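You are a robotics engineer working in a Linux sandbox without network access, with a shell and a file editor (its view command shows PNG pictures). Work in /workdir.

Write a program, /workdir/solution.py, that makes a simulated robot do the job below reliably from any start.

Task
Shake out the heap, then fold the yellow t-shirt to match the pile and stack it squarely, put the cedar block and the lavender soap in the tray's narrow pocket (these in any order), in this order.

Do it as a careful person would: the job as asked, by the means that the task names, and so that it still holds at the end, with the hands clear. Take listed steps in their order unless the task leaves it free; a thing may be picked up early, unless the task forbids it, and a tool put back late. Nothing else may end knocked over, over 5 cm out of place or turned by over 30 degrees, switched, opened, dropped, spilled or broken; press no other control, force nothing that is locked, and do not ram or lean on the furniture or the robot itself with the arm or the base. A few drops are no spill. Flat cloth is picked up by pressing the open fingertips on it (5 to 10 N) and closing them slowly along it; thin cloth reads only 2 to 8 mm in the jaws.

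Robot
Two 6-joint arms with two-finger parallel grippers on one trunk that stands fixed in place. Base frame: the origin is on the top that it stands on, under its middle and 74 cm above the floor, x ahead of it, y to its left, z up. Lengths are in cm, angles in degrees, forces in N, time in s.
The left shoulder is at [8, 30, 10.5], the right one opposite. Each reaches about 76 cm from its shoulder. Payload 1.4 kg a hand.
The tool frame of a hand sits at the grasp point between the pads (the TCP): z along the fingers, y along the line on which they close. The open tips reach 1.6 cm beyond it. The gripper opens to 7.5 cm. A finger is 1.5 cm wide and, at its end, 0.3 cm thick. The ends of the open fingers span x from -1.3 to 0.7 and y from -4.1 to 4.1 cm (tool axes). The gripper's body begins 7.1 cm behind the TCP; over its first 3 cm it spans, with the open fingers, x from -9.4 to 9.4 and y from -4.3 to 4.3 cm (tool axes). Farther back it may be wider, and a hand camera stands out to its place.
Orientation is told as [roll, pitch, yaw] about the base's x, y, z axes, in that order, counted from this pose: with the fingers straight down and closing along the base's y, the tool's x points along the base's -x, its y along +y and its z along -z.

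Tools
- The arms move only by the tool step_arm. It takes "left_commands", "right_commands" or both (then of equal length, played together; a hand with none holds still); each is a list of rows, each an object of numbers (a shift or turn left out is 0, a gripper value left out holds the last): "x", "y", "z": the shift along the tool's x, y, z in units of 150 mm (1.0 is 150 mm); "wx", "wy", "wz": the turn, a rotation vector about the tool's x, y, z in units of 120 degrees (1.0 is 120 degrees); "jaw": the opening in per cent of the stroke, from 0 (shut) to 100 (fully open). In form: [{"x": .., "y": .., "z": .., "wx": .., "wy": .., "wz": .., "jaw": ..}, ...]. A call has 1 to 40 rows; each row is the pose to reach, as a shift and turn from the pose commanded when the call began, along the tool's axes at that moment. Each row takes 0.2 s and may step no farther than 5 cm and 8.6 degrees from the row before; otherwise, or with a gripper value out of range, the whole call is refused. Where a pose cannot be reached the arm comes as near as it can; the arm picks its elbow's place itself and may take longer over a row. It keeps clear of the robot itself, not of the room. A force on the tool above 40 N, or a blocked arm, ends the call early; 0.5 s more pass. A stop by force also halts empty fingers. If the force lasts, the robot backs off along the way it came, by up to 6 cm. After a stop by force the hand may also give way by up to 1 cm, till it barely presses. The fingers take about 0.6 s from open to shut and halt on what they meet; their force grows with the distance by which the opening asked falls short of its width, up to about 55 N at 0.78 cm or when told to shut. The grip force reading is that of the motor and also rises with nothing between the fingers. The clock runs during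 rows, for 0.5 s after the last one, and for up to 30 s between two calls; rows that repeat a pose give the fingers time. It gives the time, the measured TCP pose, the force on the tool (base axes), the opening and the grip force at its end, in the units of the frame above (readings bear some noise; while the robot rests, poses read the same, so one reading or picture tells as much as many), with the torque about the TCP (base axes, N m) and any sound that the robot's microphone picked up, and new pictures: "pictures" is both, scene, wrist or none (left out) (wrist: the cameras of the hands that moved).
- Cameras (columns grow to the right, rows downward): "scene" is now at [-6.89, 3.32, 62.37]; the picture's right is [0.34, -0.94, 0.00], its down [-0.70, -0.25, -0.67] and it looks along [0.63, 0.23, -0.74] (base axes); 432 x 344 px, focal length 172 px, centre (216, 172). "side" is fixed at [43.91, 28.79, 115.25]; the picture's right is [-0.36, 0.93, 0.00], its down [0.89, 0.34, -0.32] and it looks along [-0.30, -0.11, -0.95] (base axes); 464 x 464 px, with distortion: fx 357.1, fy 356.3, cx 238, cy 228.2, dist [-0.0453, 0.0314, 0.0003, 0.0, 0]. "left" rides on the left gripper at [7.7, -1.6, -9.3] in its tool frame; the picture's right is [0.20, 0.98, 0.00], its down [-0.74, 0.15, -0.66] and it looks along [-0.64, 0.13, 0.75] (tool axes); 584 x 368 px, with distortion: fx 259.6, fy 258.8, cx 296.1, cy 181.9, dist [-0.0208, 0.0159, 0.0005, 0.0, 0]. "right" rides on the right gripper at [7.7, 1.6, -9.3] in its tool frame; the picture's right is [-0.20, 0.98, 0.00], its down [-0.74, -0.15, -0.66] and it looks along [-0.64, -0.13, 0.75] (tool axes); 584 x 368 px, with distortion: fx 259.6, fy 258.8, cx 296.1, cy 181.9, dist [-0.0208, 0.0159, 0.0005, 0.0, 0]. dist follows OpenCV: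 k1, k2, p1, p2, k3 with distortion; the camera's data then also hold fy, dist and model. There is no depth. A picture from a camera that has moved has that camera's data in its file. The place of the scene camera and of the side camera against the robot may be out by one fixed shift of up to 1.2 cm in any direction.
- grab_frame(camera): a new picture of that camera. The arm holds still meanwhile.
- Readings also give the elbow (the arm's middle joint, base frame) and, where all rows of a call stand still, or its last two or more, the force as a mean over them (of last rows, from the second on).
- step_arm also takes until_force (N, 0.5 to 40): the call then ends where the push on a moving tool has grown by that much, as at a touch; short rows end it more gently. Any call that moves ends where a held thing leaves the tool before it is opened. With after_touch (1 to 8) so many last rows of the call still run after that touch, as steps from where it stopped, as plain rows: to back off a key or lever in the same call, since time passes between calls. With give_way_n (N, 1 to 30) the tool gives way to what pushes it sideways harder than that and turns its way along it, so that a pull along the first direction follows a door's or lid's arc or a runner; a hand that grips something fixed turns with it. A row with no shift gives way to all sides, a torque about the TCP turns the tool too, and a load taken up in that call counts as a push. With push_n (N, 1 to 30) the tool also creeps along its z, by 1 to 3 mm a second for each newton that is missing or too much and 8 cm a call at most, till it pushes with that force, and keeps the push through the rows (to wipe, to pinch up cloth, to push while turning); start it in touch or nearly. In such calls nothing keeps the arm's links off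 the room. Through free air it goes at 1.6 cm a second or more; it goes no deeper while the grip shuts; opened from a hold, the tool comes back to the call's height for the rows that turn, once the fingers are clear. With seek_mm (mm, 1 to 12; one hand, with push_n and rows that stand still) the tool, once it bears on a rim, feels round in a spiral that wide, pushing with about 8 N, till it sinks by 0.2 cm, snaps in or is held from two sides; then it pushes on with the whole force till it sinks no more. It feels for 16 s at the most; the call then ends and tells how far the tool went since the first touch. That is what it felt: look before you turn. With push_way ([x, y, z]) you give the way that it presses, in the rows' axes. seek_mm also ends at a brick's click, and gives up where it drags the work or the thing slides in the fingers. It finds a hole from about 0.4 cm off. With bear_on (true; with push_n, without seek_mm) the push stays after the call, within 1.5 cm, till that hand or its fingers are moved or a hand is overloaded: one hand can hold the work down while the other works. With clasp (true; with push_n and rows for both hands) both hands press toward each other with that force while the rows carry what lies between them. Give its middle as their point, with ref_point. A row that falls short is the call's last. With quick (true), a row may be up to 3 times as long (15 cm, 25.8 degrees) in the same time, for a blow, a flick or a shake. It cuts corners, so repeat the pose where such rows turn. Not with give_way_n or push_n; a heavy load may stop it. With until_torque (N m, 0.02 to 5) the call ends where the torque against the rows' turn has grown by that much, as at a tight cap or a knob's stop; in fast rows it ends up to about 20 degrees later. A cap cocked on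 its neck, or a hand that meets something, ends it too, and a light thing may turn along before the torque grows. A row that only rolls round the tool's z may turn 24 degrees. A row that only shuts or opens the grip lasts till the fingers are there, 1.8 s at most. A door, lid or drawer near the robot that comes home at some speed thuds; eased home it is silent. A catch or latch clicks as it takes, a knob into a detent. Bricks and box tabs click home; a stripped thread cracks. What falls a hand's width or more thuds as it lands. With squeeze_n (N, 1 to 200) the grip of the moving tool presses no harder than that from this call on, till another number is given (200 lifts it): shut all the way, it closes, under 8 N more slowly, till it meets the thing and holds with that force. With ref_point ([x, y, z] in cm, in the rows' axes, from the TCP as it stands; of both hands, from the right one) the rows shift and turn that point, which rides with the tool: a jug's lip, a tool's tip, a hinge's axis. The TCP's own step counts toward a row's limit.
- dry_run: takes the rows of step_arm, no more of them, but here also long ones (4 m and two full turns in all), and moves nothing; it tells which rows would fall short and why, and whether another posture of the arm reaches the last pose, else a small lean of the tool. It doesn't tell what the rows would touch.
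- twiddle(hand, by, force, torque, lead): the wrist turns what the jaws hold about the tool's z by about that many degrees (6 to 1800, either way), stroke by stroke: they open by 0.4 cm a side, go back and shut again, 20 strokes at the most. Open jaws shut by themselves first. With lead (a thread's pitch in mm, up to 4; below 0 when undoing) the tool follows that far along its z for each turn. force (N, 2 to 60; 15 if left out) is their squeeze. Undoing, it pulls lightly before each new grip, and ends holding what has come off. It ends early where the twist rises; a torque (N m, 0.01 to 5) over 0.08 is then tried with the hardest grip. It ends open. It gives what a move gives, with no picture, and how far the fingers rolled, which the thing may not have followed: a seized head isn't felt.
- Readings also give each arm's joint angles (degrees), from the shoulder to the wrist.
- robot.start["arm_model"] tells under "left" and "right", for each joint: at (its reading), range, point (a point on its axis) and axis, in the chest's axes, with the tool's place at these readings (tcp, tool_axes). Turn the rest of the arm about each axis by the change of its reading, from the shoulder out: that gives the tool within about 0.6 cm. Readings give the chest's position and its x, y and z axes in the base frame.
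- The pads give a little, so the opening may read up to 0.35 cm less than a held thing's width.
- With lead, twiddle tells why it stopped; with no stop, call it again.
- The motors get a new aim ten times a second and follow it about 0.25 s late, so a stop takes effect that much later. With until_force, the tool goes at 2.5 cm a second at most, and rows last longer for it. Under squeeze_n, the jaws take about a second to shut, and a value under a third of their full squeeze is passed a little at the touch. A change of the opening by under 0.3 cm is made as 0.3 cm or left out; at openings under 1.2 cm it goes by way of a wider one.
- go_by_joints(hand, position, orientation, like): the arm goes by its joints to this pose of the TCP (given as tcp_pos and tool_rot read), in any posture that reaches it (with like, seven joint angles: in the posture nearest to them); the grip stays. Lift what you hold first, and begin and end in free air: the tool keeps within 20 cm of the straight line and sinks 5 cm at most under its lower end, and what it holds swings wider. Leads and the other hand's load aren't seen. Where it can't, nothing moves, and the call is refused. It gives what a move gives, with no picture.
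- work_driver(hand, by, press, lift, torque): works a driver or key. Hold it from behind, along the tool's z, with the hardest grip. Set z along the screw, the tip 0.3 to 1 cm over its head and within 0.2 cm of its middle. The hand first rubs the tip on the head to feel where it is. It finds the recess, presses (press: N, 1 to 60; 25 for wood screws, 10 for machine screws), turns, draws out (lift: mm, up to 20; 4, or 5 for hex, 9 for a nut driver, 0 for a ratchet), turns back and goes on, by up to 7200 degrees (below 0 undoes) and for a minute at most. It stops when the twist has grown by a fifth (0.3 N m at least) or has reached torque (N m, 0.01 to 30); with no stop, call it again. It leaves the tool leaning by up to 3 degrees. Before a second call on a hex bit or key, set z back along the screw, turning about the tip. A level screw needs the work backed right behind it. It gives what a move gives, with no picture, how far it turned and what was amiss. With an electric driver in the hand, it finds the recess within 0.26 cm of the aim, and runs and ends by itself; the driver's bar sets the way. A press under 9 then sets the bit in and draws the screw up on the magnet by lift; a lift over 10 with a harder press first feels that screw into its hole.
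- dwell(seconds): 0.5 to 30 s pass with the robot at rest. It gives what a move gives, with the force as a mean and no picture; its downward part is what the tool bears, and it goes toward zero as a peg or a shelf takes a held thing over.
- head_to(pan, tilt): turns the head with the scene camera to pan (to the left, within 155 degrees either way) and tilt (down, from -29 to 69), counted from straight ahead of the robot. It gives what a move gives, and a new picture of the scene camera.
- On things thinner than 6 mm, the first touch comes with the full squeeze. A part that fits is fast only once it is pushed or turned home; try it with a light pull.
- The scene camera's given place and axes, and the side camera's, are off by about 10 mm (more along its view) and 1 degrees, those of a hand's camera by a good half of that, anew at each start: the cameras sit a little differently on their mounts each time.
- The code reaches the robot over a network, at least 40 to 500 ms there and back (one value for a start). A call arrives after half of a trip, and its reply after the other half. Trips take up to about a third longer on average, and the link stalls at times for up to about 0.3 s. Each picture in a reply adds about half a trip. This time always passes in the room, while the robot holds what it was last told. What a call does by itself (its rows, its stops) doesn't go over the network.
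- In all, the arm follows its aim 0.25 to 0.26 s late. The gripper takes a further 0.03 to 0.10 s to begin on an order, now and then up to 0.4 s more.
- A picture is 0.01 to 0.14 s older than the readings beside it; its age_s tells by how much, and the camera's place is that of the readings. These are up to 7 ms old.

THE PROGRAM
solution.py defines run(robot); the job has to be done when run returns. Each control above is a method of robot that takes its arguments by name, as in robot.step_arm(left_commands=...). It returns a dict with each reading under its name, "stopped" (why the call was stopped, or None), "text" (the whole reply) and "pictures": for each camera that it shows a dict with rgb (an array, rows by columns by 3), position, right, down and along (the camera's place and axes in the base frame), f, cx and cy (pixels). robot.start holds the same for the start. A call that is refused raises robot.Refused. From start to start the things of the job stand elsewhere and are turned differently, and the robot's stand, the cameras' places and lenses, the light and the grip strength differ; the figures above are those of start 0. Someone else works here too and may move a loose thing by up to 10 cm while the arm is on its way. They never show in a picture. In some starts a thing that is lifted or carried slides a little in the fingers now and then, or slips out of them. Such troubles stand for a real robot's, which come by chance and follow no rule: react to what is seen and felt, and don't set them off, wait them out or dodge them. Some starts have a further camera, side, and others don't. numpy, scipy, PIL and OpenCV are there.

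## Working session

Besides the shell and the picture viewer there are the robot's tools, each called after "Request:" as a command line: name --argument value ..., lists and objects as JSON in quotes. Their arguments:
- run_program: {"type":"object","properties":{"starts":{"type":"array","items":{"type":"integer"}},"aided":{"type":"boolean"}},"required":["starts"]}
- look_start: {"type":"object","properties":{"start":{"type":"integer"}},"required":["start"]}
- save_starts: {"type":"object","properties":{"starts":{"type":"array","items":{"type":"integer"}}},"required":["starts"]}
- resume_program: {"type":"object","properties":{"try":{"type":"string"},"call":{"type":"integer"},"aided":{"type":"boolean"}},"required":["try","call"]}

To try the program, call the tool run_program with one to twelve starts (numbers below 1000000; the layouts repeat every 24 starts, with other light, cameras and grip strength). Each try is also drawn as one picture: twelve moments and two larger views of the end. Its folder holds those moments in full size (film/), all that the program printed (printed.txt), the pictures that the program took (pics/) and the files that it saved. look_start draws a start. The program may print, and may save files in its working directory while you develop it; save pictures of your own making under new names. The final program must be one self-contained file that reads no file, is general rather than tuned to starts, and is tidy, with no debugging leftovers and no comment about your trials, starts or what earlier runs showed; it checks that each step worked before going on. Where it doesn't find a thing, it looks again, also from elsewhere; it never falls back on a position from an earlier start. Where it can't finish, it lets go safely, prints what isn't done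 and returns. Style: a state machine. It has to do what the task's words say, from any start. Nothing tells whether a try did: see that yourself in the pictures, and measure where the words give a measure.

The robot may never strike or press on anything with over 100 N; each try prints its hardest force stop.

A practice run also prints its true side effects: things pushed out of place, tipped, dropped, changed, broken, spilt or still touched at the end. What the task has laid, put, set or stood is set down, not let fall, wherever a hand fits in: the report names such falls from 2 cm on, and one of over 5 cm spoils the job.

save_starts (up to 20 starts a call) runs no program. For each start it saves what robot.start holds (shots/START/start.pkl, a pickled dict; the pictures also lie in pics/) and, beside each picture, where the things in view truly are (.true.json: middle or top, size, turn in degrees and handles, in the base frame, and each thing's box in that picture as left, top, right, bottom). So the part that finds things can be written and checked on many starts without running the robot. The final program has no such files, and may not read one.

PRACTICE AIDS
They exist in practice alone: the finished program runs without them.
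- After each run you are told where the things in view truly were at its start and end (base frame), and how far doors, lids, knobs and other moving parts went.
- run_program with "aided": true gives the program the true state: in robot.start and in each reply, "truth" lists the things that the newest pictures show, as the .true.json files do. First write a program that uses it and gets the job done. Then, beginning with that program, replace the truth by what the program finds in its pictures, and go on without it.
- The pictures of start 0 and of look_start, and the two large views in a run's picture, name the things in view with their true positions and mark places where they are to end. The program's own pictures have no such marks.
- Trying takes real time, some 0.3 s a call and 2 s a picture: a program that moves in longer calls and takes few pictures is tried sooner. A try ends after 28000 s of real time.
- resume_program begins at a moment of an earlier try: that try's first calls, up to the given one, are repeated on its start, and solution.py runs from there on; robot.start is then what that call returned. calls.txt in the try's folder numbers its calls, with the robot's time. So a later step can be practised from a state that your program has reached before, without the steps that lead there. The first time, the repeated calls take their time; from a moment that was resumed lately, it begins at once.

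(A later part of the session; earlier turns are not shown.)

```bash
cd /workdir; cat src/a_head.py src/b_see.py
```

```text
"""Shake out and fold the yellow t-shirt, stack it on the pile, then stow the block and the soap.

Lengths are in cm and angles in degrees, in the robot's base frame.
"""
import re
from collections import Counter, namedtuple
from itertools import product

import cv2
import numpy as np
from scipy import ndimage
from scipy.optimize import least_squares
from scipy.spatial.transform import Rotation, Slerp

HANDS = ("left", "right")
SIDE = {"left": 1, "right": -1}
THINGS = {"block": (5.0, 3.2, 2.0), "soap": (5.6, 3.4, 2.0)}    # length, width and height


class Trouble(Exception):
    """A step did not give the result that the next one needs."""


def vec(*values):
    return np.array(values, float)


def unit(v):
    return np.asarray(v, float) / (np.linalg.norm(v) + 1e-9)


def bearing(v):
    return float(np.degrees(np.arctan2(v[1], v[0])))


def heading(angle):
    return vec(np.cos(np.radians(angle)), np.sin(np.radians(angle)))


def left_of(v):
    return vec(-v[1], v[0])


def wrapped(angle, period=360):
    return (angle + period / 2) % period - period / 2


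# ---------------------------------------------------------------- pictures

# Colours as (log red/green, log blue/green), counted from the table's own colour.
TINTS = {"shirt": (0.29, -0.57), "block": (0.58, -0.15), "soap": (0.19, 0.33), "pile": (0.23, 0.38),
         "tray": (0.2, 0.08)}
PLATE_X, PLATE_Y, PLATE_Z = (2.6, 9.3), 20.0, 0.2     # inner ends of the arms' mounting plates
PLATE_HOLES = np.array([(x, y, 0.1) for y in (21, 25) for x in (4, 8)])
Box = namedtuple("Box", "middle yaw size contrast")    # size: along the yaw's heading and across it


class Picture:
    """A camera picture with its pose; `mount` is a correction (shift, turn) in the camera's axes."""

    def __init__(self, data, mount=np.zeros(6)):
        self.data = data
        axes = np.array([data["right"], data["down"], data["along"]], float).T
        self.position = np.array(data["position"], float) + axes @ mount[:3]
        self.axes = axes @ Rotation.from_rotvec(np.radians(mount[3:])).as_matrix()
        self.matrix = np.array([[data["f"], 0, data["cx"]], [0, data.get("fy", data["f"]), data["cy"]], [0, 0, 1]])
        self.distortion = np.array(data.get("dist", np.zeros(5)), float)

    def pixels(self, points):
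        x, y, z = np.moveaxis((np.asarray(points, float) - self.position) @ self.axes, -1, 0)
        z = np.maximum(z, 1e-3)
        x, y = np.clip(x / z, -3, 3), np.clip(y / z, -3, 3)
        k1, k2, p1, p2, k3 = self.distortion
        r = x * x + y * y
        gain = 1 + r * (k1 + r * (k2 + r * k3))
        x, y = x * gain + 2 * p1 * x * y + p2 * (r + 2 * x * x), y * gain + p1 * (r + 2 * y * y) + 2 * p2 * x * y
        return np.stack([x, y], -1) * self.matrix.diagonal()[:2] + self.matrix[:2, 2]

    def rays(self, pixels):
        flat = cv2.undistortPoints(np.array(pixels, float).reshape(-1, 1, 2), self.matrix, self.distortion)[:, 0]
        return np.c_[flat, np.ones(len(flat))] @ self.axes.T

    def places(self, pixels, z):
        rays = self.rays(pixels)
        return self.position[:2] + rays[:, :2] * ((z - self.position[2]) / rays[:, 2])[:, None]


class Plan:
    """A picture redrawn from above on the level z: rows run along x, columns along y."""

    def __init__(self, picture, xs, ys, z, table_tint=(0, 0), cell=0.25):
        self.origin, self.cell, self.z, self.eye = vec(xs[0], ys[0]), cell, z, picture.position
        self.x, self.y = np.meshgrid(np.arange(*xs, cell), np.arange(*ys, cell), indexing="ij")
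        u, v = np.moveaxis(picture.pixels(np.dstack([self.x, self.y, 0 * self.x + z])).astype(np.float32), -1, 0)
        rgb = np.asarray(picture.data["rgb"], np.float32)
        self.seen = (u > 1) & (v > 1) & (u < rgb.shape[1] - 2) & (v < rgb.shape[0] - 2)
        self.rgb = cv2.remap(cv2.GaussianBlur(rgb, (0, 0), 0.5), u, v, cv2.INTER_LINEAR, None, cv2.BORDER_REPLICATE)
        red, self.light, blue = np.moveaxis(np.log(self.rgb + 6), -1, 0)
        self.red, self.blue = red - self.light - table_tint[0], blue - self.light - table_tint[1]

    def points(self, mask):
        return np.c_[self.x[mask], self.y[mask]]

    def sample(self, field, points):
        cells = np.moveaxis((np.asarray(points, float) - self.origin) / self.cell, -1, 0)
        return ndimage.map_coordinates(np.asarray(field, np.float32), cells, order=1, mode="nearest")

    def smooth(self, field, cm):
        return cv2.GaussianBlur(np.asarray(field, np.float32), (0, 0), cm / self.cell)

    def disc(self, radius):
        return cv2.getStructuringElement(cv2.MORPH_ELLIPSE, (2 * round(radius / self.cell) + 1,) * 2)

    def opened(self, mask, radius):
        return cv2.morphologyEx(mask.astype(np.uint8), cv2.MORPH_OPEN, self.disc(radius)) > 0

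    def closed(self, mask, radius):
        return cv2.morphologyEx(mask.astype(np.uint8), cv2.MORPH_CLOSE, self.disc(radius)) > 0

    def area(self, mask):
        return mask.sum() * self.cell ** 2

    def blobs(self, mask, least):
        """The connected parts of a mask that are at least so large, largest first."""
        count, labels, stats, _ = cv2.connectedComponentsWithStats(mask.astype(np.uint8))
        order = sorted(range(1, count), key=lambda i: -stats[i, cv2.CC_STAT_AREA])
        return [labels == i for i in order if stats[i, cv2.CC_STAT_AREA] * self.cell ** 2 >= least]

    def outline(self, mask):
        contours, _ = cv2.findContours(mask.astype(np.uint8), cv2.RETR_EXTERNAL, cv2.CHAIN_APPROX_NONE)
        return max(contours, key=len)[:, 0, ::-1] * self.cell + self.origin

    def likeness(self, name, spread=22):
        """What share of the way from the table's colour to the named one each place shows."""
        tint = vec(*TINTS[name])
        along = (self.red * tint[0] + self.blue * tint[1]) / (tint @ tint)
        off = wrapped(np.degrees(np.arctan2(self.blue, self.red)) - bearing(tint))
        return np.clip(along, 0, 1) * (self.seen & (np.abs(off) < spread))

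    def box(self, field, middle, yaw, size, heights, reach, swing, give=0.0):
        """Fits an upright box to where `field` is high, within a reach and a swing of the guess.

        Its sides may give by so much from the size. Gives middle, yaw, size and the contrast at the sides.
        """
        steps = np.arange(-round(reach * 10), round(reach * 10) + 1) / 10
        allowed = np.abs(steps[:, None] + steps) <= give + 0.01
        fits = []
        for turn in yaw + np.linspace(-swing, swing, 25):
            drops = []
            for side in range(4):
                normal, half, breadth = heading(turn + 90 * side), size[side % 2] / 2, size[1 - side % 2] / 2
                z = heights[int((self.eye[:2] - middle) @ normal < half)]
                rim = middle + (half + steps)[:, None, None] * normal + np.linspace(-0.75, 0.75, 14)[:, None] * breadth * left_of(normal)
                rim = self.eye[:2] + (rim - self.eye[:2]) * (self.eye[2] - self.z) / (self.eye[2] - z)
                drops.append(sum(self.sample(field, rim - d * normal) - self.sample(field, rim + d * normal) for d in (0.2, 0.5)).mean(1) / 2)
            pairs = [np.where(allowed, drops[axis][:, None] + drops[axis + 2], -9) for axis in (0, 1)]
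            moved = np.array([steps[list(np.unravel_index(pair.argmax(), pair.shape))] for pair in pairs])
            shift = (moved[:, 0] - moved[:, 1]) / 2
            fits.append(Box(middle + shift[0] * heading(turn) + shift[1] * heading(turn + 90), turn,
                            size + moved.sum(1), sum(pair.max() for pair in pairs) / 4))
        return max(fits, key=lambda fit: fit.contrast)

    def frame(self, lines, middle, yaw, reach, swing):
        """Fits a frame of thin bright lines, within a reach and a swing of the guess: (middle, yaw, contrast).

        `lines` gives the offsets of those that cross the yaw's heading, and of those that run along it.
        """
        steps, fits = np.arange(-reach, reach, 0.1), []
        for turn in yaw + np.arange(-swing, swing + 0.1, 0.5):
            place, contrast = middle, 0
            for axis, offsets in enumerate(lines):
                normal = heading(turn + 90 * axis)
                run = np.linspace(-0.8, 0.8, 30)[:, None] * max(lines[1 - axis]) * left_of(normal)
                at = place + np.add.outer(steps, offsets)[..., None, None] * normal + run
                sides = [self.sample(self.light, at) - self.sample(self.light, at + d * normal) for d in (-0.7, 0.7)]
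                ridges = np.clip(np.minimum(*sides) + sum(sides) / 4, -0.05, 0.3).mean((1, 2))
                place, contrast = place + steps[ridges.argmax()] * normal, contrast + ridges.max() / 2
            fits.append(Box(place, turn, None, contrast))
        return max(fits, key=lambda fit: fit.contrast)

    def greenest(self):
        """The table's colour, where it fills a good part of the plan."""
        red, blue = self.smooth(self.red, 0.5)[self.seen], self.smooth(self.blue, 0.5)[self.seen]
        bare = red < np.percentile(red, 20) + 0.05
        return vec(np.median(red[bare]), np.median(blue[bare]))


def fit_line(u, v, keep=0.7):
    """v = a + b u through the points that agree best; gives (a, b) and those points."""
    chosen = np.abs(v - np.median(v)) <= np.quantile(np.abs(v - np.median(v)), keep)
    for _ in range(5):
        b, a = np.polyfit(u[chosen], v[chosen], 1)
        miss = np.abs(v - a - b * u)
        chosen = miss <= max(np.quantile(miss, keep), 0.15)
    return (a, b), chosen


def plate_end(picture, tint, side):
    """The pixel of the middle of a mounting plate's inner end."""
    plan = Plan(picture, (-5, 17), sorted((side * 12, side * 32)), PLATE_Z, tint, cell=0.1)
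    bare = plan.light - 1.5 * np.clip(plan.red + plan.blue, -0.1, 0.35)
    middle, half = vec(np.mean(PLATE_X), side * PLATE_Y), np.ptp(PLATE_X) / 2
    shifts = np.stack(np.meshgrid(*[np.arange(-4.5, 4.5, 0.1)] * 2), -1).reshape(-1, 1, 2)
    end = [(x, 0) for x in np.linspace(0.6 - half, half - 0.6, 12)]
    edges = [(end, (0, -side))] + [([(s * half, side * y) for y in np.linspace(0.6, 4, 8)], (s, 0)) for s in (1, -1)]
    score = 0
    for points, normal in edges:
        at, step = middle + shifts + points, 0.25 * vec(*normal)
        score = score + np.sqrt(np.maximum((plan.sample(bare, at + step) - plan.sample(bare, at - step)).mean(1), 0))
    return picture.pixels(np.r_[middle + shifts[score.argmax(), 0], PLATE_Z])


def plate_holes(picture, side):
    """The places and the pixels of those screw holes in a mounting plate that a hand's camera shows."""
    plan, holes = Plan(picture, (-4, 16), sorted((side * 14, side * 32)), 0.1, cell=0.1), PLATE_HOLES * (1, side, 1)
    light = plan.smooth(plan.light, 0.12)
    spots = np.clip(light - cv2.morphologyEx(light, cv2.MORPH_OPEN, plan.disc(0.6)), 0, 0.35) * plan.seen
    middle, shifts = holes[:, :2].mean(0), np.stack(np.meshgrid(*[np.arange(-6, 6, 0.15)] * 2), -1).reshape(-1, 1, 2)
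    trials = np.vstack([middle + shifts + scale * (holes[:, :2] - middle) @ np.array([heading(turn), heading(turn + 90)])
                        for turn in range(-9, 10, 3) for scale in (0.93, 1, 1.07)])
    found = []
    for hole, place in zip(holes, trials[np.sqrt(plan.sample(plan.smooth(spots, 0.2), trials)).sum(1).argmax()]):
        weights = np.maximum(spots - 0.08, 0) * (np.hypot(plan.x - place[0], plan.y - place[1]) < 0.65)
        if plan.area(weights) > 0.015:
            found.append((hole, picture.pixels([np.average(field, weights=weights) for field in (plan.x, plan.y)] + [hole[2]])))
    return [np.array(column) for column in zip(*found)] if len(found) > 2 else None


def table_edge(picture, tint, axis, sign, span):
    """Pixels on a straight edge of the table: the front one (axis 0, sign 1) or the right one (1, -1)."""
    plan = Plan(picture, (-16, 76), (-76, 34), 0, tint)
    table = np.hypot(plan.smooth(plan.red, 0.4), plan.smooth(plan.blue, 0.4)) < 0.13
    normal, along = sign * np.eye(2)[axis], np.arange(*span, 0.5)
    lines = np.stack(np.meshgrid(np.arange(28, 70, 0.25), np.arange(-0.07, 0.071, 0.01)), -1).reshape(-1, 2)
    rims = (lines[:, :1] + lines[:, 1:] * along)[..., None] * normal + along[:, None] * np.eye(2)[1 - axis]
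    drops = plan.sample(plan.light, rims - 0.7 * normal) - plan.sample(plan.light, rims + 0.7 * normal)
    drops = np.clip(drops, 0, 0.8) * plan.sample(table & plan.seen, rims - 1.5 * normal)
    best = drops.sum(1).argmax()
    rim, steps = rims[best][drops[best] > 0.5 * drops[best].max()], np.arange(-1.2, 1.21, 0.1)
    falls = np.maximum(-np.diff(plan.sample(np.exp(plan.light), rim[:, None] + steps[:, None] * normal)), 0) ** 2
    rim = rim + (falls @ (steps[1:] - 0.05) / (falls.sum(1) + 1e-6))[:, None] * normal
    rim = rim[fit_line(rim[:, 1 - axis], rim[:, axis])[1]]
    return picture.pixels(np.c_[rim, np.zeros(len(rim))])


def calibrate(data):
    """From a view of the table: the head camera's mounting error, the table's colour, front x and right y."""
    picture = Picture(data)
    tint = Plan(picture, (-6, 32), (-19, 19), 0).greenest()
    ends = [plate_end(picture, tint, side) for side in (1, -1)]
    front, right = table_edge(picture, tint, 0, 1, (-34, 30)), table_edge(picture, tint, 1, -1, (-12, 48))

    def misses(mount):
        trial = Picture(data, mount)
        plates = trial.places(ends, PLATE_Z) - [(np.mean(PLATE_X), side * PLATE_Y) for side in (1, -1)]
        xs, ys = trial.places(front, 0)[:, 0], trial.places(right, 0)[:, 1]
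        return np.r_[plates.ravel() / 0.12, (xs - xs.mean()) / (0.04 * len(xs) ** 0.5),
                     (ys - ys.mean()) / (0.06 * len(ys) ** 0.5), mount / [0.7, 0.7, 1.1, 0.7, 0.7, 0.7]]

    mount = least_squares(misses, np.zeros(6)).x
    picture = Picture(data, mount)
    return mount, tint, picture.places(front, 0)[:, 0].mean(), picture.places(right, 0)[:, 1].mean()
```

```bash
cd /workdir; cat src/c_shape.py src/d_move.py
```

```text
# ---------------------------------------------------------------- outlines

def resampled(outline, step=0.25):
    """A closed outline as evenly spaced, lightly smoothed points that run anticlockwise."""
    if cv2.contourArea(outline.astype(np.float32), oriented=True) < 0:
        outline = outline[::-1]
    ring = ndimage.gaussian_filter1d(outline, 1.2, axis=0, mode="wrap")
    ring = np.vstack([ring, ring[:1]])
    run = np.r_[0, np.cumsum(np.linalg.norm(np.diff(ring, axis=0), axis=1))]
    return np.stack([np.interp(np.arange(0, run[-1], step), run, ring[:, i]) for i in (0, 1)], -1)


def corners(ring, arm=2.5, least=35):
    """The outward corners of a resampled outline: (point, outward direction, bend)."""
    n = int(arm / 0.25)
    before, after = ring - np.roll(ring, n, 0), np.roll(ring, -n, 0) - ring
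    bend = wrapped(np.degrees(np.arctan2(after[:, 1], after[:, 0]) - np.arctan2(before[:, 1], before[:, 0])))
    peaks = np.flatnonzero((bend == ndimage.maximum_filter1d(bend, n, mode="wrap")) & (bend > least))
    return [(ring[i], unit(unit(before[i]) - unit(after[i])), bend[i]) for i in peaks]


def opposite_tips(ring, eye):
    """Two sharp corners far apart, left one first. What lies behind a heap counts less: it may be the heap's top."""
    found, middle = corners(ring), ring.mean(0)
    away = unit(middle - eye[:2])

    def merit(a, b):
        behind = sum(max(0, (p - middle) @ away) for p in (a[0], b[0]))
        return np.linalg.norm(a[0] - b[0]) + 0.06 * (min(a[2], 90) + min(b[2], 90)) - 0.35 * behind

    pairs = [(a, b) for a in found for b in found if a[0][1] > b[0][1] + 6]
    if not pairs:
        raise Trouble("the shirt shows no corners to take")
    return max(pairs, key=lambda pair: merit(*pair))


def side_line(points, normal, span):
    """The straight edge that bounds these points towards `normal`, within a span to the left of it: (normal, offset)."""
    along, out = points @ left_of(normal), points @ normal
    stations = [s for s in np.arange(*span, 0.5) if (np.abs(along - s) < 0.25).any()]
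    if len(stations) < 6:
        raise Trouble("an edge of the shirt is not in view")
    (a, b), _ = fit_line(np.array(stations), np.array([out[np.abs(along - s) < 0.25].max() for s in stations]))
    return unit(normal - b * left_of(normal)), a / np.hypot(1, b)


def hull_moments(points):
    """The middle, the stretch (two numbers for its amount and direction) and the area of the points' hull."""
    m = cv2.moments(cv2.convexHull(np.float32(points)))
    area = m["m00"] + 1e-9
    return vec(m["m10"], m["m01"]) / area, vec(m["mu20"] - m["mu02"], 2 * m["mu11"]) / area, area


def small_things(plan, name, where, least=0.5):
    """What looks like the named thing, on any of its faces: (misfit, middle, yaw of its length), the best first."""
    like = plan.likeness(name, 20) * (plan.light > np.median(plan.light[plan.seen]) - 0.8) * where
    tinted, found = (plan.likeness(name, 90) > least) & where, []
    signs = np.array([(a, b, c) for a in (-0.5, 0.5) for b in (-0.5, 0.5) for c in (-0.5, 0.5)])
    for part in plan.blobs(plan.closed(like > least, 1.2), 5):
        part = ndimage.binary_fill_holes(part | tinted & (cv2.dilate(part.astype(np.uint8), plan.disc(0.75)) > 0))
        middle, stretch, area = hull_moments(plan.points(part))
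        slant, fits = (middle - plan.eye[:2]) / (plan.eye[2] - plan.z), []
        for odds, order in ((0, [0, 1, 2]), (0.7, [0, 2, 1]), (0.9, [1, 2, 0])):
            length, width, height = vec(*THINGS[name])[order]
            scale = (plan.eye[2] - plan.z) / (plan.eye[2] - height / 2)
            for yaw in range(0, 180, 2):
                model = hull_moments(scale * signs @ [length * heading(yaw), width * heading(yaw + 90), height * slant])
                misfit = np.linalg.norm(model[1] - stretch) + 2 * abs(np.log(area / model[2])) + 2 * (1 - like[part].mean())
                fits.append((odds + misfit, middle - (height / 2 - plan.z) * slant, yaw))
        found.append(min(fits, key=lambda fit: fit[0]))
    return sorted(found, key=lambda thing: thing[0])


# ---------------------------------------------------------------- arms
# A pose is (x, y, z, yaw, pitch, roll). With pitch the fingers point ahead along the yaw's heading and
# both tips stay level; with roll they point to the left of it, along the line on which they close.

DOWN = np.diag([-1.0, 1, -1])
SHOULDER = {hand: vec(6, 30 * SIDE[hand], 10.5) for hand in HANDS}
UPPER_ARM, FOREARM, WRIST, HAND, CRANK = 26.4, 25.22, 7.4, 16.63, 4.4
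JOINT_RANGE = vec(-148, -88, 19, -74, 2, -118), vec(173, 118, 161, 101.7, 178, 118)
REST, SAG = vec(39.7, 29.5, 12), 0.8                    # where the left TCP is as it reads, but for this sag
ERROR_SPREAD = vec(0.6, 0.5, 0.5, 2.5, 1.7, 2.7, 0.3, 0.3, 0.5, 0.35, 0.35, 0.35)   # six joints, then the camera's mount
TIPS = 1.6                                              # how far the fingertips reach beyond the TCP


def pose(place, z, yaw=0.0, pitch=0.0, roll=0.0):
    return vec(place[0], place[1], z, yaw, pitch, roll)


def posture(hand, place, axes):
    """The six joint angles, in radians, that bring the tool to a place with these axes."""
    x, z = axes[..., 0], axes[..., 2]
    wrist = place - CRANK * x - HAND * z - SHOULDER[hand]
    swing = np.arctan2(wrist[..., 1], wrist[..., 0])
    cos, sin = np.cos(swing), np.sin(swing)
    dip = wrapped(np.arctan2(z[..., 0] * cos + z[..., 1] * sin, z[..., 2]) - np.pi / 2, 2 * np.pi) + np.pi / 2
    out, up = np.hypot(wrist[..., 0], wrist[..., 1]) - 2 - WRIST * np.sin(dip), wrist[..., 2] - WRIST * np.cos(dip)
    elbow = np.arccos(np.clip((out ** 2 + up ** 2 - UPPER_ARM ** 2 - FOREARM ** 2) / (2 * UPPER_ARM * FOREARM), -1, 1))
    lift = np.arctan2(out, up) - np.arctan2(FOREARM * np.sin(elbow), UPPER_ARM + FOREARM * np.cos(elbow))
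    aside = np.pi / 2 + np.arcsin(np.clip(z[..., 1] * cos - z[..., 0] * sin, -1, 1))
    unrolled = np.stack([cos * np.cos(dip), sin * np.cos(dip), -np.sin(dip)], -1)
    roll = np.arctan2((x * np.cross(z, unrolled)).sum(-1), (x * unrolled).sum(-1))
    return np.stack([swing, lift, elbow, dip - lift - elbow, aside, roll], -1)


def tool_at(hand, joints):
    """The tool's place and axes at these joint angles."""
    swing, lift, elbow, bend, aside, roll = np.moveaxis(joints, -1, 0)[..., None]
    way = lambda dip: np.concatenate([np.sin(dip) * np.cos(swing), np.sin(dip) * np.sin(swing), np.cos(dip)], -1)
    dip, level = lift + elbow + bend, way(0 * lift + np.pi / 2)
    wrist = SHOULDER[hand] + 2 * level + UPPER_ARM * way(lift) + FOREARM * way(lift + elbow) + WRIST * way(dip)
    z = np.sin(aside) * way(dip) - np.cos(aside) * np.cross((0, 0, 1), level)
    x = np.cos(roll) * way(dip + np.pi / 2) + np.sin(roll) * np.cross(z, way(dip + np.pi / 2))
    return wrist + CRANK * x + HAND * z, np.stack([x, np.cross(z, x), z], -1)


def deviation(hand, place, axes, offsets):
    """The shift and the turn from where the tool reads to where it is, when the joints are off by these angles."""
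    def change(joints, offsets):
        (read, read_axes), (true, true_axes) = tool_at(hand, joints), tool_at(hand, joints + np.radians(offsets))
        return true - read, true_axes @ np.swapaxes(read_axes, -1, -2)

    rest = REST * (1, SIDE[hand], 1)
    farther = np.linalg.norm((place - SHOULDER[hand])[..., :2], axis=-1) - np.linalg.norm((rest - SHOULDER[hand])[:2])
    shift, turn = change(posture(hand, place, axes), offsets + np.multiply.outer(farther, (0, 0.02, 0, 0, 0, 0)))
    return shift - change(posture(hand, rest, DOWN), offsets)[0] - (0, 0, SAG), turn


def hand_picture(hand, tool, data, errors):
    """A hand camera's picture from its true place, given the tool's pose as read and the arm's errors."""
    shift, turn = deviation(hand, *tool, errors[:6])
    axes = {name: turn @ data[name] for name in ("right", "down", "along")}
    return Picture({**data, **axes, "position": tool[0] + shift + turn @ (data["position"] - tool[0])}, errors[6:])


def arm_errors(hand, sights):
    """The errors that best explain these sights of known places: (tool, picture's data, places, pixels)."""
    def misses(errors):
        return np.concatenate([(hand_picture(hand, tool, data, errors).pixels(places) - pixels).ravel()
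                               for tool, data, places, pixels in sights] + [errors / ERROR_SPREAD])

    start = least_squares(misses, np.zeros(12), loss="soft_l1", f_scale=3).x
    return least_squares(misses, start, loss="cauchy", f_scale=3).x


def joint_margin(hand, place, axes):
    """By how many degrees the arm's joints stay inside their range; negative where it cannot reach."""
    joints = np.degrees(posture(hand, place, axes)) * (-SIDE[hand], 1, 1, 1, 1, 1)
    return np.minimum(joints - JOINT_RANGE[0], JOINT_RANGE[1] - joints).min(-1)


def plain_axes(poses):
    return Rotation.from_euler("ZYX", np.asarray(poses)[..., 3:] * (1, -1, 1), degrees=True).as_matrix() @ DOWN


def tool_axes(hand, poses):
    """The tool's axes for each pose, leaning away from the shoulder as far as reaching it takes."""
    away = poses[:, :2] - SHOULDER[hand][:2]
    pivot = np.c_[away[:, 1], -away[:, 0], np.zeros(len(poses))] / np.linalg.norm(away, axis=1)[:, None]
    upright, leans = plain_axes(poses), np.radians(np.arange(0, 110, 3.0))
    trials = Rotation.from_rotvec((pivot[:, None] * leans[:, None]).reshape(-1, 3)).as_matrix()
    spare = joint_margin(hand, poses[:, None, :3], trials.reshape(len(poses), -1, 3, 3) @ upright[:, None]) - 3
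    first = np.where((spare >= 0).any(1), (spare >= 0).argmax(1), spare.argmax(1))
    rows, before = np.arange(len(poses)), np.maximum(first - 1, 0)
    back = np.clip(spare[rows, first] / (spare[rows, first] - spare[rows, before] + 1e-9), 0, 1)
    lean = leans[first] - back * (leans[first] - leans[before])
    return Rotation.from_rotvec(pivot * lean[:, None]).as_matrix() @ upright


def by_tips(hand, wanted):
    """The pose that brings the fingertips, rather than the TCP, over the wanted place."""
    return wanted - np.r_[TIPS * tool_axes(hand, wanted[None])[0, :2, 2], 0, 0, 0, 0]


def row_between(start, end):
    shift = start[1].T @ (end[0] - start[0]) / 15
    turn = np.degrees(Rotation.from_matrix(start[1].T @ end[1]).as_rotvec()) / 120
    return dict(zip(("x", "y", "z", "wx", "wy", "wz"), map(float, np.r_[shift, turn])))


class Arms:
    """Keeps track of what each hand was last told, since all rows count from that."""

    def __init__(self, robot):
        self.robot, self.reading = robot, robot.start
        self.errors = {hand: np.zeros(12) for hand in HANDS}
        self.aim = {hand: self.measured(hand) for hand in HANDS}
        self.pose = {hand: self.measured_pose(hand) for hand in HANDS}
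        self.unsure = set(HANDS)

    def measured(self, hand):
        axes = Rotation.from_euler("xyz", self.reading[hand + "_tool_rot"], degrees=True).as_matrix() @ DOWN
        return np.array(self.reading[hand + "_tcp_pos"], float), axes

    def measured_pose(self, hand):
        roll, pitch, yaw = self.reading[hand + "_tool_rot"]
        return np.r_[self.reading[hand + "_tcp_pos"], yaw, -pitch, roll] + self.correction(hand, *self.measured(hand))

    def correction(self, hand, place, axes):
        """What a pose as read lacks in place and yaw. Heights still leave out the sag that all poses share."""
        shift, turn = deviation(hand, place, axes, self.errors[hand][:6])
        yaw = Rotation.from_matrix(turn).as_rotvec(degrees=True)[..., 2:]
        return np.concatenate([shift + (0, 0, SAG), yaw * (1, 0, 0)], -1)

    def aims(self, hand, poses):
        """The places and axes to ask for, so that the tool comes to these poses."""
        poses = np.array(poses, float)
        poses -= self.correction(hand, poses[:, :3], tool_axes(hand, poses))
        return poses[:, :3], tool_axes(hand, poses)

    def picture(self, hand):
        return hand_picture(hand, self.measured(hand), self.reading["pictures"][hand], self.errors[hand])

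    def opening(self, hand):
        return self.reading[hand + "_opening"]

    def call(self, name, **arguments):
        self.reading = {**self.reading, "stopped": None, **getattr(self.robot, name)(**arguments)}
        return self.reading

    def step(self, rows, **options):
        """Plays one call of (place, axes, jaw) rows for each hand.

        A row that falls short is the call's last: gives how many rows ran, and by how much that one fell short.
        """
        commands = {hand + "_commands": [dict(row_between(self.aim[hand], row), **row[2]) for row in rows[hand]]
                    for hand in rows}
        reply = self.call("step_arm", **commands, **options)
        short = re.findall(r"(\w+) hand out of reach.*?row (\d+).*?short by ([\d.]+) cm and ([\d.]+)", reply["text"])
        count = min([int(row) for _, row, _, _ in short] + [len(one) for one in rows.values()])
        for hand in rows:
            self.aim[hand] = rows[hand][count - 1][:2]
            if reply["stopped"] or hand + " hand out of reach" in reply["text"]:
                self.aim[hand] = self.measured(hand)
                self.unsure.add(hand)
        return count, np.inf if reply["stopped"] else max([0] + [float(cm) + float(turn) / 10 for _, _, cm, turn in short])

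    def settle(self, hand):
        """In free air: sets the hand's aim outright, after a call has left it in doubt."""
        (place,), (axes,) = self.aims(hand, [self.pose[hand]])
        angles = Rotation.from_matrix(axes @ DOWN).as_euler("xyz", degrees=True)
        reply = self.call("go_by_joints", hand=hand, position=place.tolist(), orientation=angles.tolist())
        if reply["stopped"]:
            self.aim[hand], self.pose[hand] = self.measured(hand), self.measured_pose(hand)
            raise Trouble("the %s arm was stopped" % hand)
        self.aim[hand] = place, axes
        self.unsure.discard(hand)

    def can_reach(self, ways):
        """Whether the hands can pass through these poses without meeting the robot."""
        commands = {hand + "_commands": [row_between(self.aim[hand], row) for row in zip(*self.aims(hand, way))]
                    for hand, way in ways.items()}
        return "fall short" not in self.robot.dry_run(**commands)["text"]


class Motion:
    """A way for one or both hands, built leg by leg and then played."""

    def __init__(self, arms, hands):
        self.arms, self.grip, self.quick = arms, {hand: {} for hand in hands}, False
        self.pose = {hand: arms.pose[hand] for hand in hands}
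        self.last = {hand: arms.aim[hand] for hand in hands}
        self.rows = {hand: [] for hand in hands}

    def jaw(self, cm, hands=HANDS):
        self.grip.update({hand: {"jaw": float(np.clip(cm / 0.075, 0, 100))} for hand in self.grip if hand in hands})
        return self

    def to(self, poses, speed=24):
        """On to these poses, at so many cm a second at the most."""
        step, turn = speed / 5, np.radians(8.3 if speed < 25 else min(speed / 2.5, 24))
        self.quick |= speed >= 25
        places, turns, effort = {}, {}, 1e-6
        for hand in self.rows:
            way = np.linspace(self.pose[hand], poses.get(hand, self.pose[hand]), 25)
            points, axes = self.arms.aims(hand, way[1:])
            places[hand] = np.vstack([self.last[hand][0], points])
            turns[hand] = Rotation.from_matrix(np.concatenate([[self.last[hand][1]], axes]))
            effort = np.maximum(effort, np.linalg.norm(np.diff(places[hand], axis=0), axis=1) / step)
            effort = np.maximum(effort, (turns[hand][:-1].inv() * turns[hand][1:]).magnitude() / turn)
            self.pose[hand] = way[-1]
        run = np.r_[0, np.cumsum(effort)]
        marks = np.linspace(0, run[-1], int(np.ceil(run[-1])) + 1)[1:]
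        for hand in self.rows:
            stops = np.stack([np.interp(marks, run, places[hand][:, i]) for i in range(3)], -1)
            self.rows[hand] += [(*row, self.grip[hand]) for row in zip(stops, Slerp(run, turns[hand])(marks).as_matrix())]
            self.last[hand] = self.rows[hand][-1][:2]
        return self

    def travel(self, poses):
        """On through free air, giving the arms' own shoulders a wide berth."""
        bends = {}
        for hand, end in poses.items():
            start = self.pose[hand]
            share = (SHOULDER[hand][1] - start[1]) / (end[1] - start[1] + 1e-9)
            bend = start + share * (end - start)
            if 0 < share < 1 and bend[0] < 25:
                bends[hand] = np.r_[25, bend[1], max(bend[2], 11), bend[3:]]
        if bends:
            self.to({hand: bends.get(hand, (self.pose[hand] + end) / 2) for hand, end in poses.items()}, 50)
        return self.to(poses, 50)

    def by(self, x=0.0, y=0.0, z=0.0, speed=24):
        return self.to({hand: self.pose[hand] + (x, y, z, 0, 0, 0) for hand in self.rows}, speed)

    def wait(self, rows):
        """Rows that all but stand still, so that each takes its usual time whatever the fingers do."""
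        for hand, (place, axes) in self.last.items():
            self.rows[hand] += [(place + (0, 0, 0.06 * (i % 2)), axes, self.grip[hand]) for i in range(rows - 1, -1, -1)]
        return self

    def shut(self, rows):
        """Fingers that rub on cloth close slowly, and stay where they are when the call ends."""
        for hand, (place, axes) in self.jaw(0).last.items():
            self.rows[hand].append((place, axes, self.grip[hand]))
        return self.wait(rows)

    def play(self, pictures=None, slack=1.0, **options):
        """Tells whether the hands got to the end with no stop, and no row falling short by more than the slack."""
        done, count = 0, len(next(iter(self.rows.values())))
        while done < count:
            options.update({"quick": True} if self.quick else {})
            options.update({"pictures": pictures} if pictures and done + 40 >= count else {})
            ran, short = self.arms.step({hand: rows[done:done + 40] for hand, rows in self.rows.items()}, **options)
            if short > slack:
                self.arms.pose.update({hand: self.arms.measured_pose(hand) for hand in self.rows})
                return False
            done, self.quick = done + ran, self.quick or short > 0
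        self.arms.pose.update(self.pose)
        return True
```

```bash
cd /workdir; sed -n 1,380p src/e_job.py
```

```text
# ---------------------------------------------------------------- the job

WATCH, END_WATCH = (0, 56), (52, 46)                    # head pan and tilt for the work area and the table's left end
ASIDE = {hand: pose((24, 42 * SIDE[hand]), 15) for hand in HANDS}
PRESS = 0.7                                             # a TCP aim this low presses the tips on the table
GRASP = 1.9                                             # TCP height for the block and the soap
TRAY, RIM, FLOOR = vec(35.0, 25.5), 2.6, 0.4            # the tray's length and width, its rim's and floor's height
TRAY_LINES = (-17.2, -11.2, 17.2), (-12.45, 12.45)      # its rims and the divider, from its middle
POCKET = -14.2                                          # the narrow pocket, along the tray from its middle
PILE, PILE_TOP = vec(22.9, 18.9), 4.7
PACKET, FLAP = vec(22.6, 18.2), 6.2                     # where the folds go: length, width, and the near side's flap
SLEEVE = 9.0                                            # how far a sleeve reaches beyond the shirt's side
STRIP = vec(18, 16.0)                                   # the near hem corner's place for the last fold
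TRAY_NEAR = vec(28, -5, -94)                            # the tray's place and yaw while the shirt is rolled over
HANDLE = 7.5                                            # where along the tray its rim is taken
HANDOVER = vec(28, 4)                                   # where both hands reach the table at ease
V = {}

# Where the left hand looks at its own (1) or at the other arm's (-1) mounting plate; mirrored for the right.
PLATE_VIEWS = ((1, (17, 12, 13, 50, 0, 0)), (-1, (15, -4, 13, -55, -15, 0)), (-1, (15, -12, 13, -100, 0, 0)),
               (1, (15, 14, 15, -160, 0, 0)))

# Two hands only a folded shirt's width apart must splay to keep their wrists and cameras clear of each other.
# Share of the way, height, then yaw, pitch and roll of the left and of the right hand.
HALF_FOLD = ((0.0, PRESS, (8, -20, 0), (15, 28, 0)),
             (0.0, 3, (8, -20, -10), (12, 28, 20)),
             (0.12, 9, (0, -10, -25), (5, 28, 15)),
             (0.48, 15, (0, -12, -30), (0, 26, 8)),
             (0.85, 10, (-12, 0, -30), (-3, 23, 8)),
             (1.0, 3.9, (-20, 8, -30), (-8, 11, 4)))
# The same for the folded shirt, held by its last fold: drawing it onto the pile, and rolling it over there.
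TAKE_FOLD = ((12, -21, -12), (24, 27, -13))
DRAW_UP = ((0.0, 6, (6, -22, -12), (16, 26, 2)),
           (0.2, 9.7, (3, -18, -20), (6, 28, 18)),
           (0.7, 9.7, (0, -12, -24), (0, 28, 28)),
           (1.0, 7.7, (0, -12, -26), (0, 28, 30)))
# Here a row begins with the way along and across the pile from its middle, the height over it, and a turn that makes
# up for the cloth that wraps round the left hand's slanting fingers.
ROLL_OVER = ((-14, -0.8, 3.8, 0, (3, -18, -18), (6, 28, 16)),
             (-25, -1.3, 8, 0, (0, -10, -24), (0, 30, 30)),
             (-26.5, -1.3, 12, 0, (0, 0, -28), (0, 30, 30)),
             (-20, -1.0, 12.5, 1, (0, -8, -30), (0, 30, 20)),
             (-12, -0.7, 11.5, 2, (0, -10, -30), (0, 30, 15)),
             (0, -0.3, 8, 4, (-13, 0, -30), (-5, 23, 8)),
             (8.9, -0.1, 4.2, 5, (-22, 8, -30), (-11, 11, 4)))


def closing_yaw(direction, near):
    """The yaw closest to `near` at which the fingers close along this direction."""
    return near + wrapped(bearing(direction) + 90 - near, 180)


def mirrored(hand, left):
    """A pose for the left hand as the same for this hand."""
    return vec(*left) * (1, SIDE[hand], 1, SIDE[hand], 1, SIDE[hand])


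def leaning(upright, towards, angle):
    """The pose with the fingers pointing that far towards a direction."""
    return upright + angle * vec(0, 0, 0, 0, heading(upright[3]) @ towards, heading(upright[3] + 90) @ towards)


def dipped(grip, outward):
    """The grip with its outer finger a little the lower, so that it gathers the cloth's undermost layer too."""
    return grip - (0, 0, 0, 0, 0, V.get("dip", 6) * np.sign(heading(grip[3] + 90) @ outward))


def shifted(poses, x=0.0, y=0.0, z=0.0):
    return {hand: one + (x, y, z, 0, 0, 0) for hand, one in poses.items()}


def abreast(middle, z, direction, offsets, splay):
    """Both hands' poses on a line of this direction, each so far along it from the middle."""
    return {hand: by_tips(hand, pose(middle + offset * heading(direction), z, direction + yaw, pitch, roll))
            for hand, offset, (yaw, pitch, roll) in zip(HANDS, offsets, splay)}


def left_end(points, out):
    """The middle of a folded shirt's left end, and the shirt's width there."""
    across, along = points @ out, points @ left_of(out)
    far, near = np.quantile(across[np.abs(along - along.max() + 5) < 3], (0.995, 0.005))
    reach = np.mean([along[np.abs(across - side) < 0.6].max() for side in (far - 2, near + 2)])
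    return (far + near) / 2 * out + reach * left_of(out), far - near


def arc(starts, ends, rise=0.8):
    """The way on which held points turn over a fold line to these poses."""
    way = []
    for angle in np.linspace(0, np.pi, 7)[1:]:
        way.append({hand: starts[hand] + (ends[hand] - starts[hand]) * (1 - np.cos(angle)) / 2 for hand in ends})
        for hand, end in ends.items():
            radius = np.linalg.norm((end - starts[hand])[:2]) / 2
            way[-1][hand][2] = 2.2 + (end[2] - 2.2) * angle / np.pi + rise * radius * np.sin(angle)
    return way


class Job:
    def __init__(self, robot):
        self.robot, self.arms = robot, Arms(robot)
        self.head, self.visits, self.tries = None, Counter(), 0
        self.tray, self.home, self.pile = None, None, vec(3.2, 0)
        self.done, self.given_up = set(), set()

    # ---- looking

    def look(self, head=WATCH):
        """The newest picture from the head, turned this way."""
        if head != self.head:
            self.arms.call("head_to", pan=head[0], tilt=head[1])
        elif "scene" not in self.arms.reading["pictures"]:
            self.arms.call("grab_frame", camera="scene")
        self.head = head
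        return self.arms.reading["pictures"]["scene"]

    def view(self, z=0.5):
        return Plan(Picture(self.look(), self.mount), (-4, max(self.front + 1.5, 50)), (self.right, 48), z, self.tint)

    def far_view(self, z, hand="left"):
        """The table's far end on this hand's side, with the arm swung out of the way."""
        self.move(hand).travel({hand: mirrored(hand, (27, -10, 16, -30, 0, 0))}).wait(1).play()
        picture = Picture(self.look((SIDE[hand] * END_WATCH[0], END_WATCH[1])), self.mount)
        return Plan(picture, (-12, self.front + 4), sorted(SIDE[hand] * vec(20, 84)), z, self.tint)

    def near_view(self, hand, middle, reach, z):
        """The newest picture from a hand's camera, round this place."""
        picture, window = self.arms.picture(hand), [(one - reach, one + reach) for one in middle]
        plan = Plan(picture, *window, z)
        plan.seen &= self.on_table(plan)
        return Plan(picture, *window, z, plan.greenest())

    def on_table(self, plan):
        return plan.seen & (plan.x < self.front - 0.3) & (plan.y > self.right + 0.3) & (np.hypot(plan.x, plan.y) > 6)

    def shirt(self, z=0.5):
        plan = self.view(z)
        parts = plan.blobs(plan.opened((plan.likeness("shirt") > 0.5) & (plan.x < self.front + 1.5), 0.3), 40)
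        if not parts:
            raise Trouble("the shirt is not in view")
        return plan, ndimage.binary_fill_holes(parts[0])

    def cloth(self, z=0.5):
        plan, mask = self.shirt(z)
        return plan.points(mask)

    def find_tray(self):
        """Finds the tray about where it was left, or else by the pile in it. Gives the view."""
        far = self.tray is None or self.tray[1] > 35
        plan = self.far_view(RIM) if far else self.view(RIM)
        guesses, yaw = ([], 0) if self.tray is None else ([self.tray[:2]], self.tray[2])
        for part in plan.blobs(plan.closed(plan.opened(plan.likeness("pile", 30) > 0.5, 0.8), 3), 150)[:1]:
            guesses.append(plan.points(part).mean(0) - 4.5 * heading(yaw))
        fit = max((plan.frame(TRAY_LINES, guess, yaw, 5, 14) for guess in guesses), key=lambda fit: fit.contrast, default=None)
        print("tray", self.tray, fit)  #dbg
        if not fit or fit.contrast < 0.03:
            raise Trouble("the tray is not in view")
        self.tray = np.r_[fit.middle, fit.yaw]
        return plan

    def find_pile(self, plan):
        """How far the pile's middle lies along and across the tray. Its collar's end is too ragged to count."""
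        along = heading(self.tray[2])
        pile = plan.box(plan.likeness("pile", 30), self.tray[:2] + 4.2 * along, self.tray[2], PILE - (2, 1), (3.4, 3.9), 2.5, 4, 1.5)
        return self.on_tray(pile.middle + (pile.size[0] / 2 - 11.1) * along)

    def packet(self, floor=0.0):
        """The points of the shirt once it is folded in half, and the direction across it."""
        points = self.cloth(floor + 1.5)
        x, y = points.mean(0)
        fold = side_line(points, vec(0, 1), -x + vec(-7, 7))[0]
        far, near = (side_line(points, vec(way, 0), way * y + vec(-7, 7))[0] for way in (1, -1))
        return points, unit(far - near - left_of(fold))

    def find(self, name):
        """The middle of the block or the soap, and the yaw of its length. In glaring light its colour is faint."""
        for hand in (None, "right", "left"):
            plan = self.far_view(1.0, hand) if hand else self.view(1.0)
            if hand:
                self.aside(self.move(hand))
            where = self.on_table(plan) & ~self.over_pile(np.dstack([plan.x, plan.y]), 2.5)
            for colour, misfit in ((0.5, 2.6), (0.27, 1.9)):
                found = small_things(plan, name, where, colour)
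                if found and found[0][0] < misfit:
                    return found[0][1:]
        raise Trouble("the %s is not in view" % name)

    def pile_middle(self):
        return self.tray[:2] + self.pile[0] * heading(self.tray[2]) + self.pile[1] * heading(self.tray[2] + 90)

    def on_tray(self, points):
        """How far these points lie along and across the tray from its middle."""
        return (points - self.tray[:2]) @ np.array([heading(self.tray[2]), heading(self.tray[2] + 90)]).T

    def over_pile(self, points, margin):
        if self.tray is None:
            return np.zeros(points.shape[:-1], bool)
        return (np.abs(self.on_tray(points) - self.pile) < PILE / 2 + margin).all(-1)

    def in_pocket(self, place):
        return self.tray is not None and (np.abs(self.on_tray(place) - (POCKET, 0)) < (2, 11)).all()

    # ---- moving

    def move(self, *hands):
        return Motion(self.arms, hands or HANDS)

    def aside(self, motion):
        """Ends the motion with its hands out of the head camera's way."""
        hands = list(motion.rows)
        if not motion.travel({hand: ASIDE[hand] for hand in hands}).wait(1).play("scene"):
            self.retreat(hands)
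        for hand in self.arms.unsure & set(hands):
            self.arms.settle(hand)

    def retreat(self, hands):
        """From anywhere to the side: up together, then one hand after the other, the farther one first."""
        self.move(*hands).by(z=max(11 - min(self.arms.pose[hand][2] for hand in hands), 1)).play()
        for hand in sorted(hands, key=lambda hand: -self.arms.pose[hand][0]):
            x, y = self.arms.pose[hand][:2] * (1, SIDE[hand])
            if y < 25:
                self.move(hand).by(x=max(22 - x, 1) * (y < 15), y=SIDE[hand] * max(15 - y, 10 * (x > 24))).play()
            if not self.move(hand).travel({hand: ASIDE[hand]}).play():
                self.arms.pose[hand] = ASIDE[hand]
            self.arms.settle(hand)

    def recover(self, hands):
        """Lowers whatever these hands hold over the table, lets go of it and takes them out of the way."""
        aloft = [hand for hand in hands if self.arms.opening(hand) < 1
                 and (self.arms.pose[hand][2] > 14 or self.arms.pose[hand][0] > self.front)]
        if aloft:
            motion = self.move(*aloft)
            inside = {hand: pose((min(x, 24), y), max(z, 12), yaw) for hand, (x, y, z, yaw, _, _) in motion.pose.items()}
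            motion.to(inside).to({hand: pose(at, 8, at[3]) for hand, at in inside.items()}).play(slack=8)
        motion = self.move(*hands)
        for hand in hands:
            motion.jaw(self.arms.opening(hand) + 2.5, [hand])
        motion.wait(5).play(squeeze_n=200)
        self.retreat(hands)

    def first_reachable(self, hand, poses, spare=0.0):
        """The first of these poses that the hand, as wide open as it is, can come down to, even if it lay so much nearer."""
        for end in poses:
            low = np.array([end, end + (0, 0, 2.5, 0, 0, 0)])
            way = [np.r_[max(end[0], 26), end[1], 12, end[3:]], np.r_[end[:2], 11, end[3:]], end,
                   end + np.r_[unit(SHOULDER[hand][:2] - end[:2]), 0, 0, 0, 0], end - (spare, 0, 0, 0, 0, 0)]
            if joint_margin(hand, low[:, :3], plain_axes(low)).min() > 3 and self.arms.can_reach({hand: way}):
                return end
        raise Trouble("the %s hand finds no way to its place" % hand)

    def grip_pose(self, hand, place, direction, near):
        """A pose to pinch the cloth's edge, with the fingers closing as nearly from this direction as can be."""
        self.move(hand).jaw(5).wait(4).play()
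        pitches = (0, 10, 20, 30) if place[0] > 20 else (0, -12, 10, 20)
        changes = sorted(product((0, -20, 20, -40, 40, -60, 60), pitches), key=lambda c: abs(c[0]) + abs(c[1]) * (1 + 2 * (c[1] < 0)))
        return self.first_reachable(hand, [dipped(pose(place, PRESS, closing_yaw(direction, near) + turn, pitch), direction)
                                           for turn, pitch in changes], 1.5)

    def holds(self, hand, least=0.08):
        return self.arms.opening(hand) > least and self.arms.reading[hand + "_finger_force"] > 3

    def pinch(self, grips, gap=4.0, height=8.0, first=None, least=0.08):
        """Presses the open fingertips on the cloth and closes them. Backs out again unless they catch enough of it."""
        motion, grips = self.move(*grips).jaw(gap), shifted(grips, z=(0, -0.3, 0.4, -0.6)[self.tries % 4])
        if first:
            motion.travel(first)
        motion.travel(shifted(grips, z=height)).wait(1).to(shifted(grips, z=4.2)).to(shifted(grips, z=1.3), 6)
        motion.to(grips, 6).wait(2).shut(5).play(slack=2)
        held_back = [hand for hand in grips if self.arms.reading[hand + "_finger_force"] < 30]
        if held_back and all(self.arms.opening(hand) < gap - 1 for hand in grips):
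            self.move(*held_back).by(z=2).shut(3).play()
        if not all(self.holds(hand, least if self.tries < 2 else 0.08) and self.arms.opening(hand) < gap - 1 for hand in grips):
            self.move(*grips).jaw(gap).wait(4).by(z=3, speed=12).to(shifted(grips, z=height)).to(first or {}).play(slack=3)
            raise Trouble("the fingers caught too little cloth")

    def let_go(self, *hands, gap=3.0):
        self.aside(self.move(*hands).jaw(gap).wait(4).by(z=3, speed=12).by(z=7))

    def carry(self, motion, pictures=None):
        if not motion.play(pictures, slack=3):
            raise Trouble("a hand fell short of its way")
        if not all(self.holds(hand, 0.05) for hand in motion.rows):
            raise Trouble("the shirt slipped from the fingers")

    def shake(self, motion):
        for _ in range(2):
            motion.by(z=-11, speed=60).wait(1).by(z=11, speed=60).wait(1)
        return motion

    def follow(self, way, speed=16):
        motion = self.move(*way[0])
        for poses in way:
            motion.to(poses, speed)
        self.carry(motion.wait(1), V.get("snap"))

    def take(self, hand, name, by_ends=False, pitches=(0, -15, 15, 30)):
        """Picks up a small thing; gives the angle from the hand's yaw to the thing's length."""
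        self.move(hand).jaw(7.5).wait(4).play(squeeze_n=200)
        place, along = self.find(name)
        yaws = sorted((wrapped(along + turn) for turn in (90, -90)), key=abs)
        if not by_ends:
            yaws = sorted((wrapped(along + turn) for turn in (0, 180)), key=abs) + yaws
        grip = self.first_reachable(hand, [pose(place, GRASP, yaw + off, pitch) for off in (0, 15, -15, 30, -30)
                                           for pitch in pitches for yaw in yaws])
        print("take", name, place.round(1), along, grip[3:])  #dbg
        motion = self.move(hand).travel({hand: grip + (0, 0, 9, 0, 0, 0)}).wait(1).to({hand: grip + (0, 0, 4, 0, 0, 0)})
        whole = motion.to({hand: grip}, 8).wait(1).jaw(0).wait(6).play(squeeze_n=35)
        if not whole or not 1.5 < self.arms.opening(hand) < np.hypot(THINGS[name][0], 0 if by_ends else THINGS[name][1]) + 0.4:
            raise Trouble("the fingers missed the %s" % name)
        return 90 * round(wrapped(along - grip[3], 180) / 90)

    def bring(self, hand, way, speed=20, pictures=None):
        """Carries the held thing through these poses."""
        held, motion = self.arms.opening(hand), self.move(hand)
        for one in way:
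            motion.to({hand: one}, speed)
        if not motion.wait(2).play(pictures) or self.arms.opening(hand) < held - 1:
            raise Trouble("a thing slipped from the %s hand" % hand)

    def put(self, hand, place, yaws):
        """Carries the held thing low over the table and sets it down."""
        start, low = self.arms.pose[hand], vec(0, 0, 2.8, 0, 0, 0)
        end = self.first_reachable(hand, [pose(place, GRASP, yaw, start[4]) for yaw in yaws])
        self.bring(hand, [start + low, end + low, end + low / 3, end])
        self.let_go(hand, gap=min(self.arms.opening(hand) + 2, 7.5))

    def slide_tray(self, stops):
        """Takes the tray by the rim of its right side and slides it through these stops: x, y and yaw."""
        handle = lambda at, out=0.0: pose(at[:2] + HANDLE * heading(at[2]) - (TRAY[1] / 2 - 0.25 + out) * heading(at[2] + 90), 2.4, at[2])
        wide = handle(self.tray, 0.7)
        self.move("left").jaw(4.2).travel({"left": wide + (0, 0, 11, 0, 0, 0)}).wait(1).to({"left": wide}, 15).wait(2).play()
        if self.arms.measured("left")[0][2] > 3.6:
            raise Trouble("the fingers did not get round the tray's rim")
        self.move("left").jaw(0).to({"left": handle(self.tray)}).wait(5).play(squeeze_n=200)
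        if not 0.2 < self.arms.opening("left") < 1.0:
            raise Trouble("the fingers missed the tray's rim")
        self.home = self.tray if self.home is None else self.home
        motion = self.move("left")
        for stop in stops:
            motion.to({"left": handle(stop)}, 12)
        goal = motion.pose["left"]
        motion.wait(2).play(slack=3)
        at = self.arms.measured_pose("left")
        self.tray = np.r_[at[:2] - handle(vec(0, 0, at[3]))[:2], at[3]]
        if np.linalg.norm((goal - at)[:2]) > 5 or self.arms.opening("left") < 0.2:
            raise Trouble("the tray did not follow")
        self.move("left").by(*(goal - at)[:2], speed=6).wait(2).to({"left": goal}).play(slack=3)
        self.move("left").jaw(3).wait(4).by(z=11).play(slack=3)
        self.tray = stops[-1]

    def tray_route(self, goal):
        """The stops on the tray's way: it has to get past the left arm's foot, and makes a quarter turn."""
        lane, home = min(self.front - 5, 34), self.tray if self.home is None else self.home
        stops = [vec(lane, home[1], 0)] + [vec(lane, 30 - 3 * step, -30 * step) for step in range(4)] + [vec(TRAY_NEAR[0], 12, -90)]
        if goal[2] < -45:
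            return [stop for stop in stops[:-1] if stop[1] < self.tray[1] + 1 and self.tray[2] > -80] + [goal]
        return [stop for stop in stops[::-1] if stop[1] > self.tray[1] + 1 and self.tray[1] < home[1] - 6] + [goal]

    def take_fold(self, floor=0.0):
        """Pinches all layers near the ends of the last fold; gives its middle, its direction and the hands' offsets on it."""
        points, out = self.packet(floor)
        middle, width = left_end(points, out)
        offsets = max(width / 2, 9.1) * vec(1, -1) - V.get("insets", (2.5, -1.4))
        middle -= (V.get("bite", 0.6) + 0.25 * min(self.tries, 2)) * left_of(out)
        print("fold", middle, width, bearing(out), np.ptp(points @ left_of(out)))  #dbg
        ways = []
        for lean in (0, -5, -10):
            grips = abreast(middle, floor + PRESS - 0.3 * (floor > 0), bearing(out), offsets, vec(*TAKE_FOLD) + (0, lean, 0))
            grips["right"][:2] -= V.get("extra", 0.65) * left_of(out)
            ways.append({hand: [grip + (5, 10 * SIDE[hand], 11.5 + 1.5 * SIDE[hand], 0, 0, 0), grip + (0, 0, 6, 0, 0, 0), grip]
                         for hand, grip in grips.items()})
        way = next(filter(self.arms.can_reach, ways), ways[0])
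        print("lean", way["right"][-1])  #dbg
        self.pinch({hand: way[hand][-1] for hand in HANDS}, 3.7, 7, {hand: way[hand][0] for hand in HANDS}, least=0.3)
        return middle, bearing(out), offsets

    # ---- states

    def survey(self):
        self.move().by(z=4).to(ASIDE, 50).play()
```

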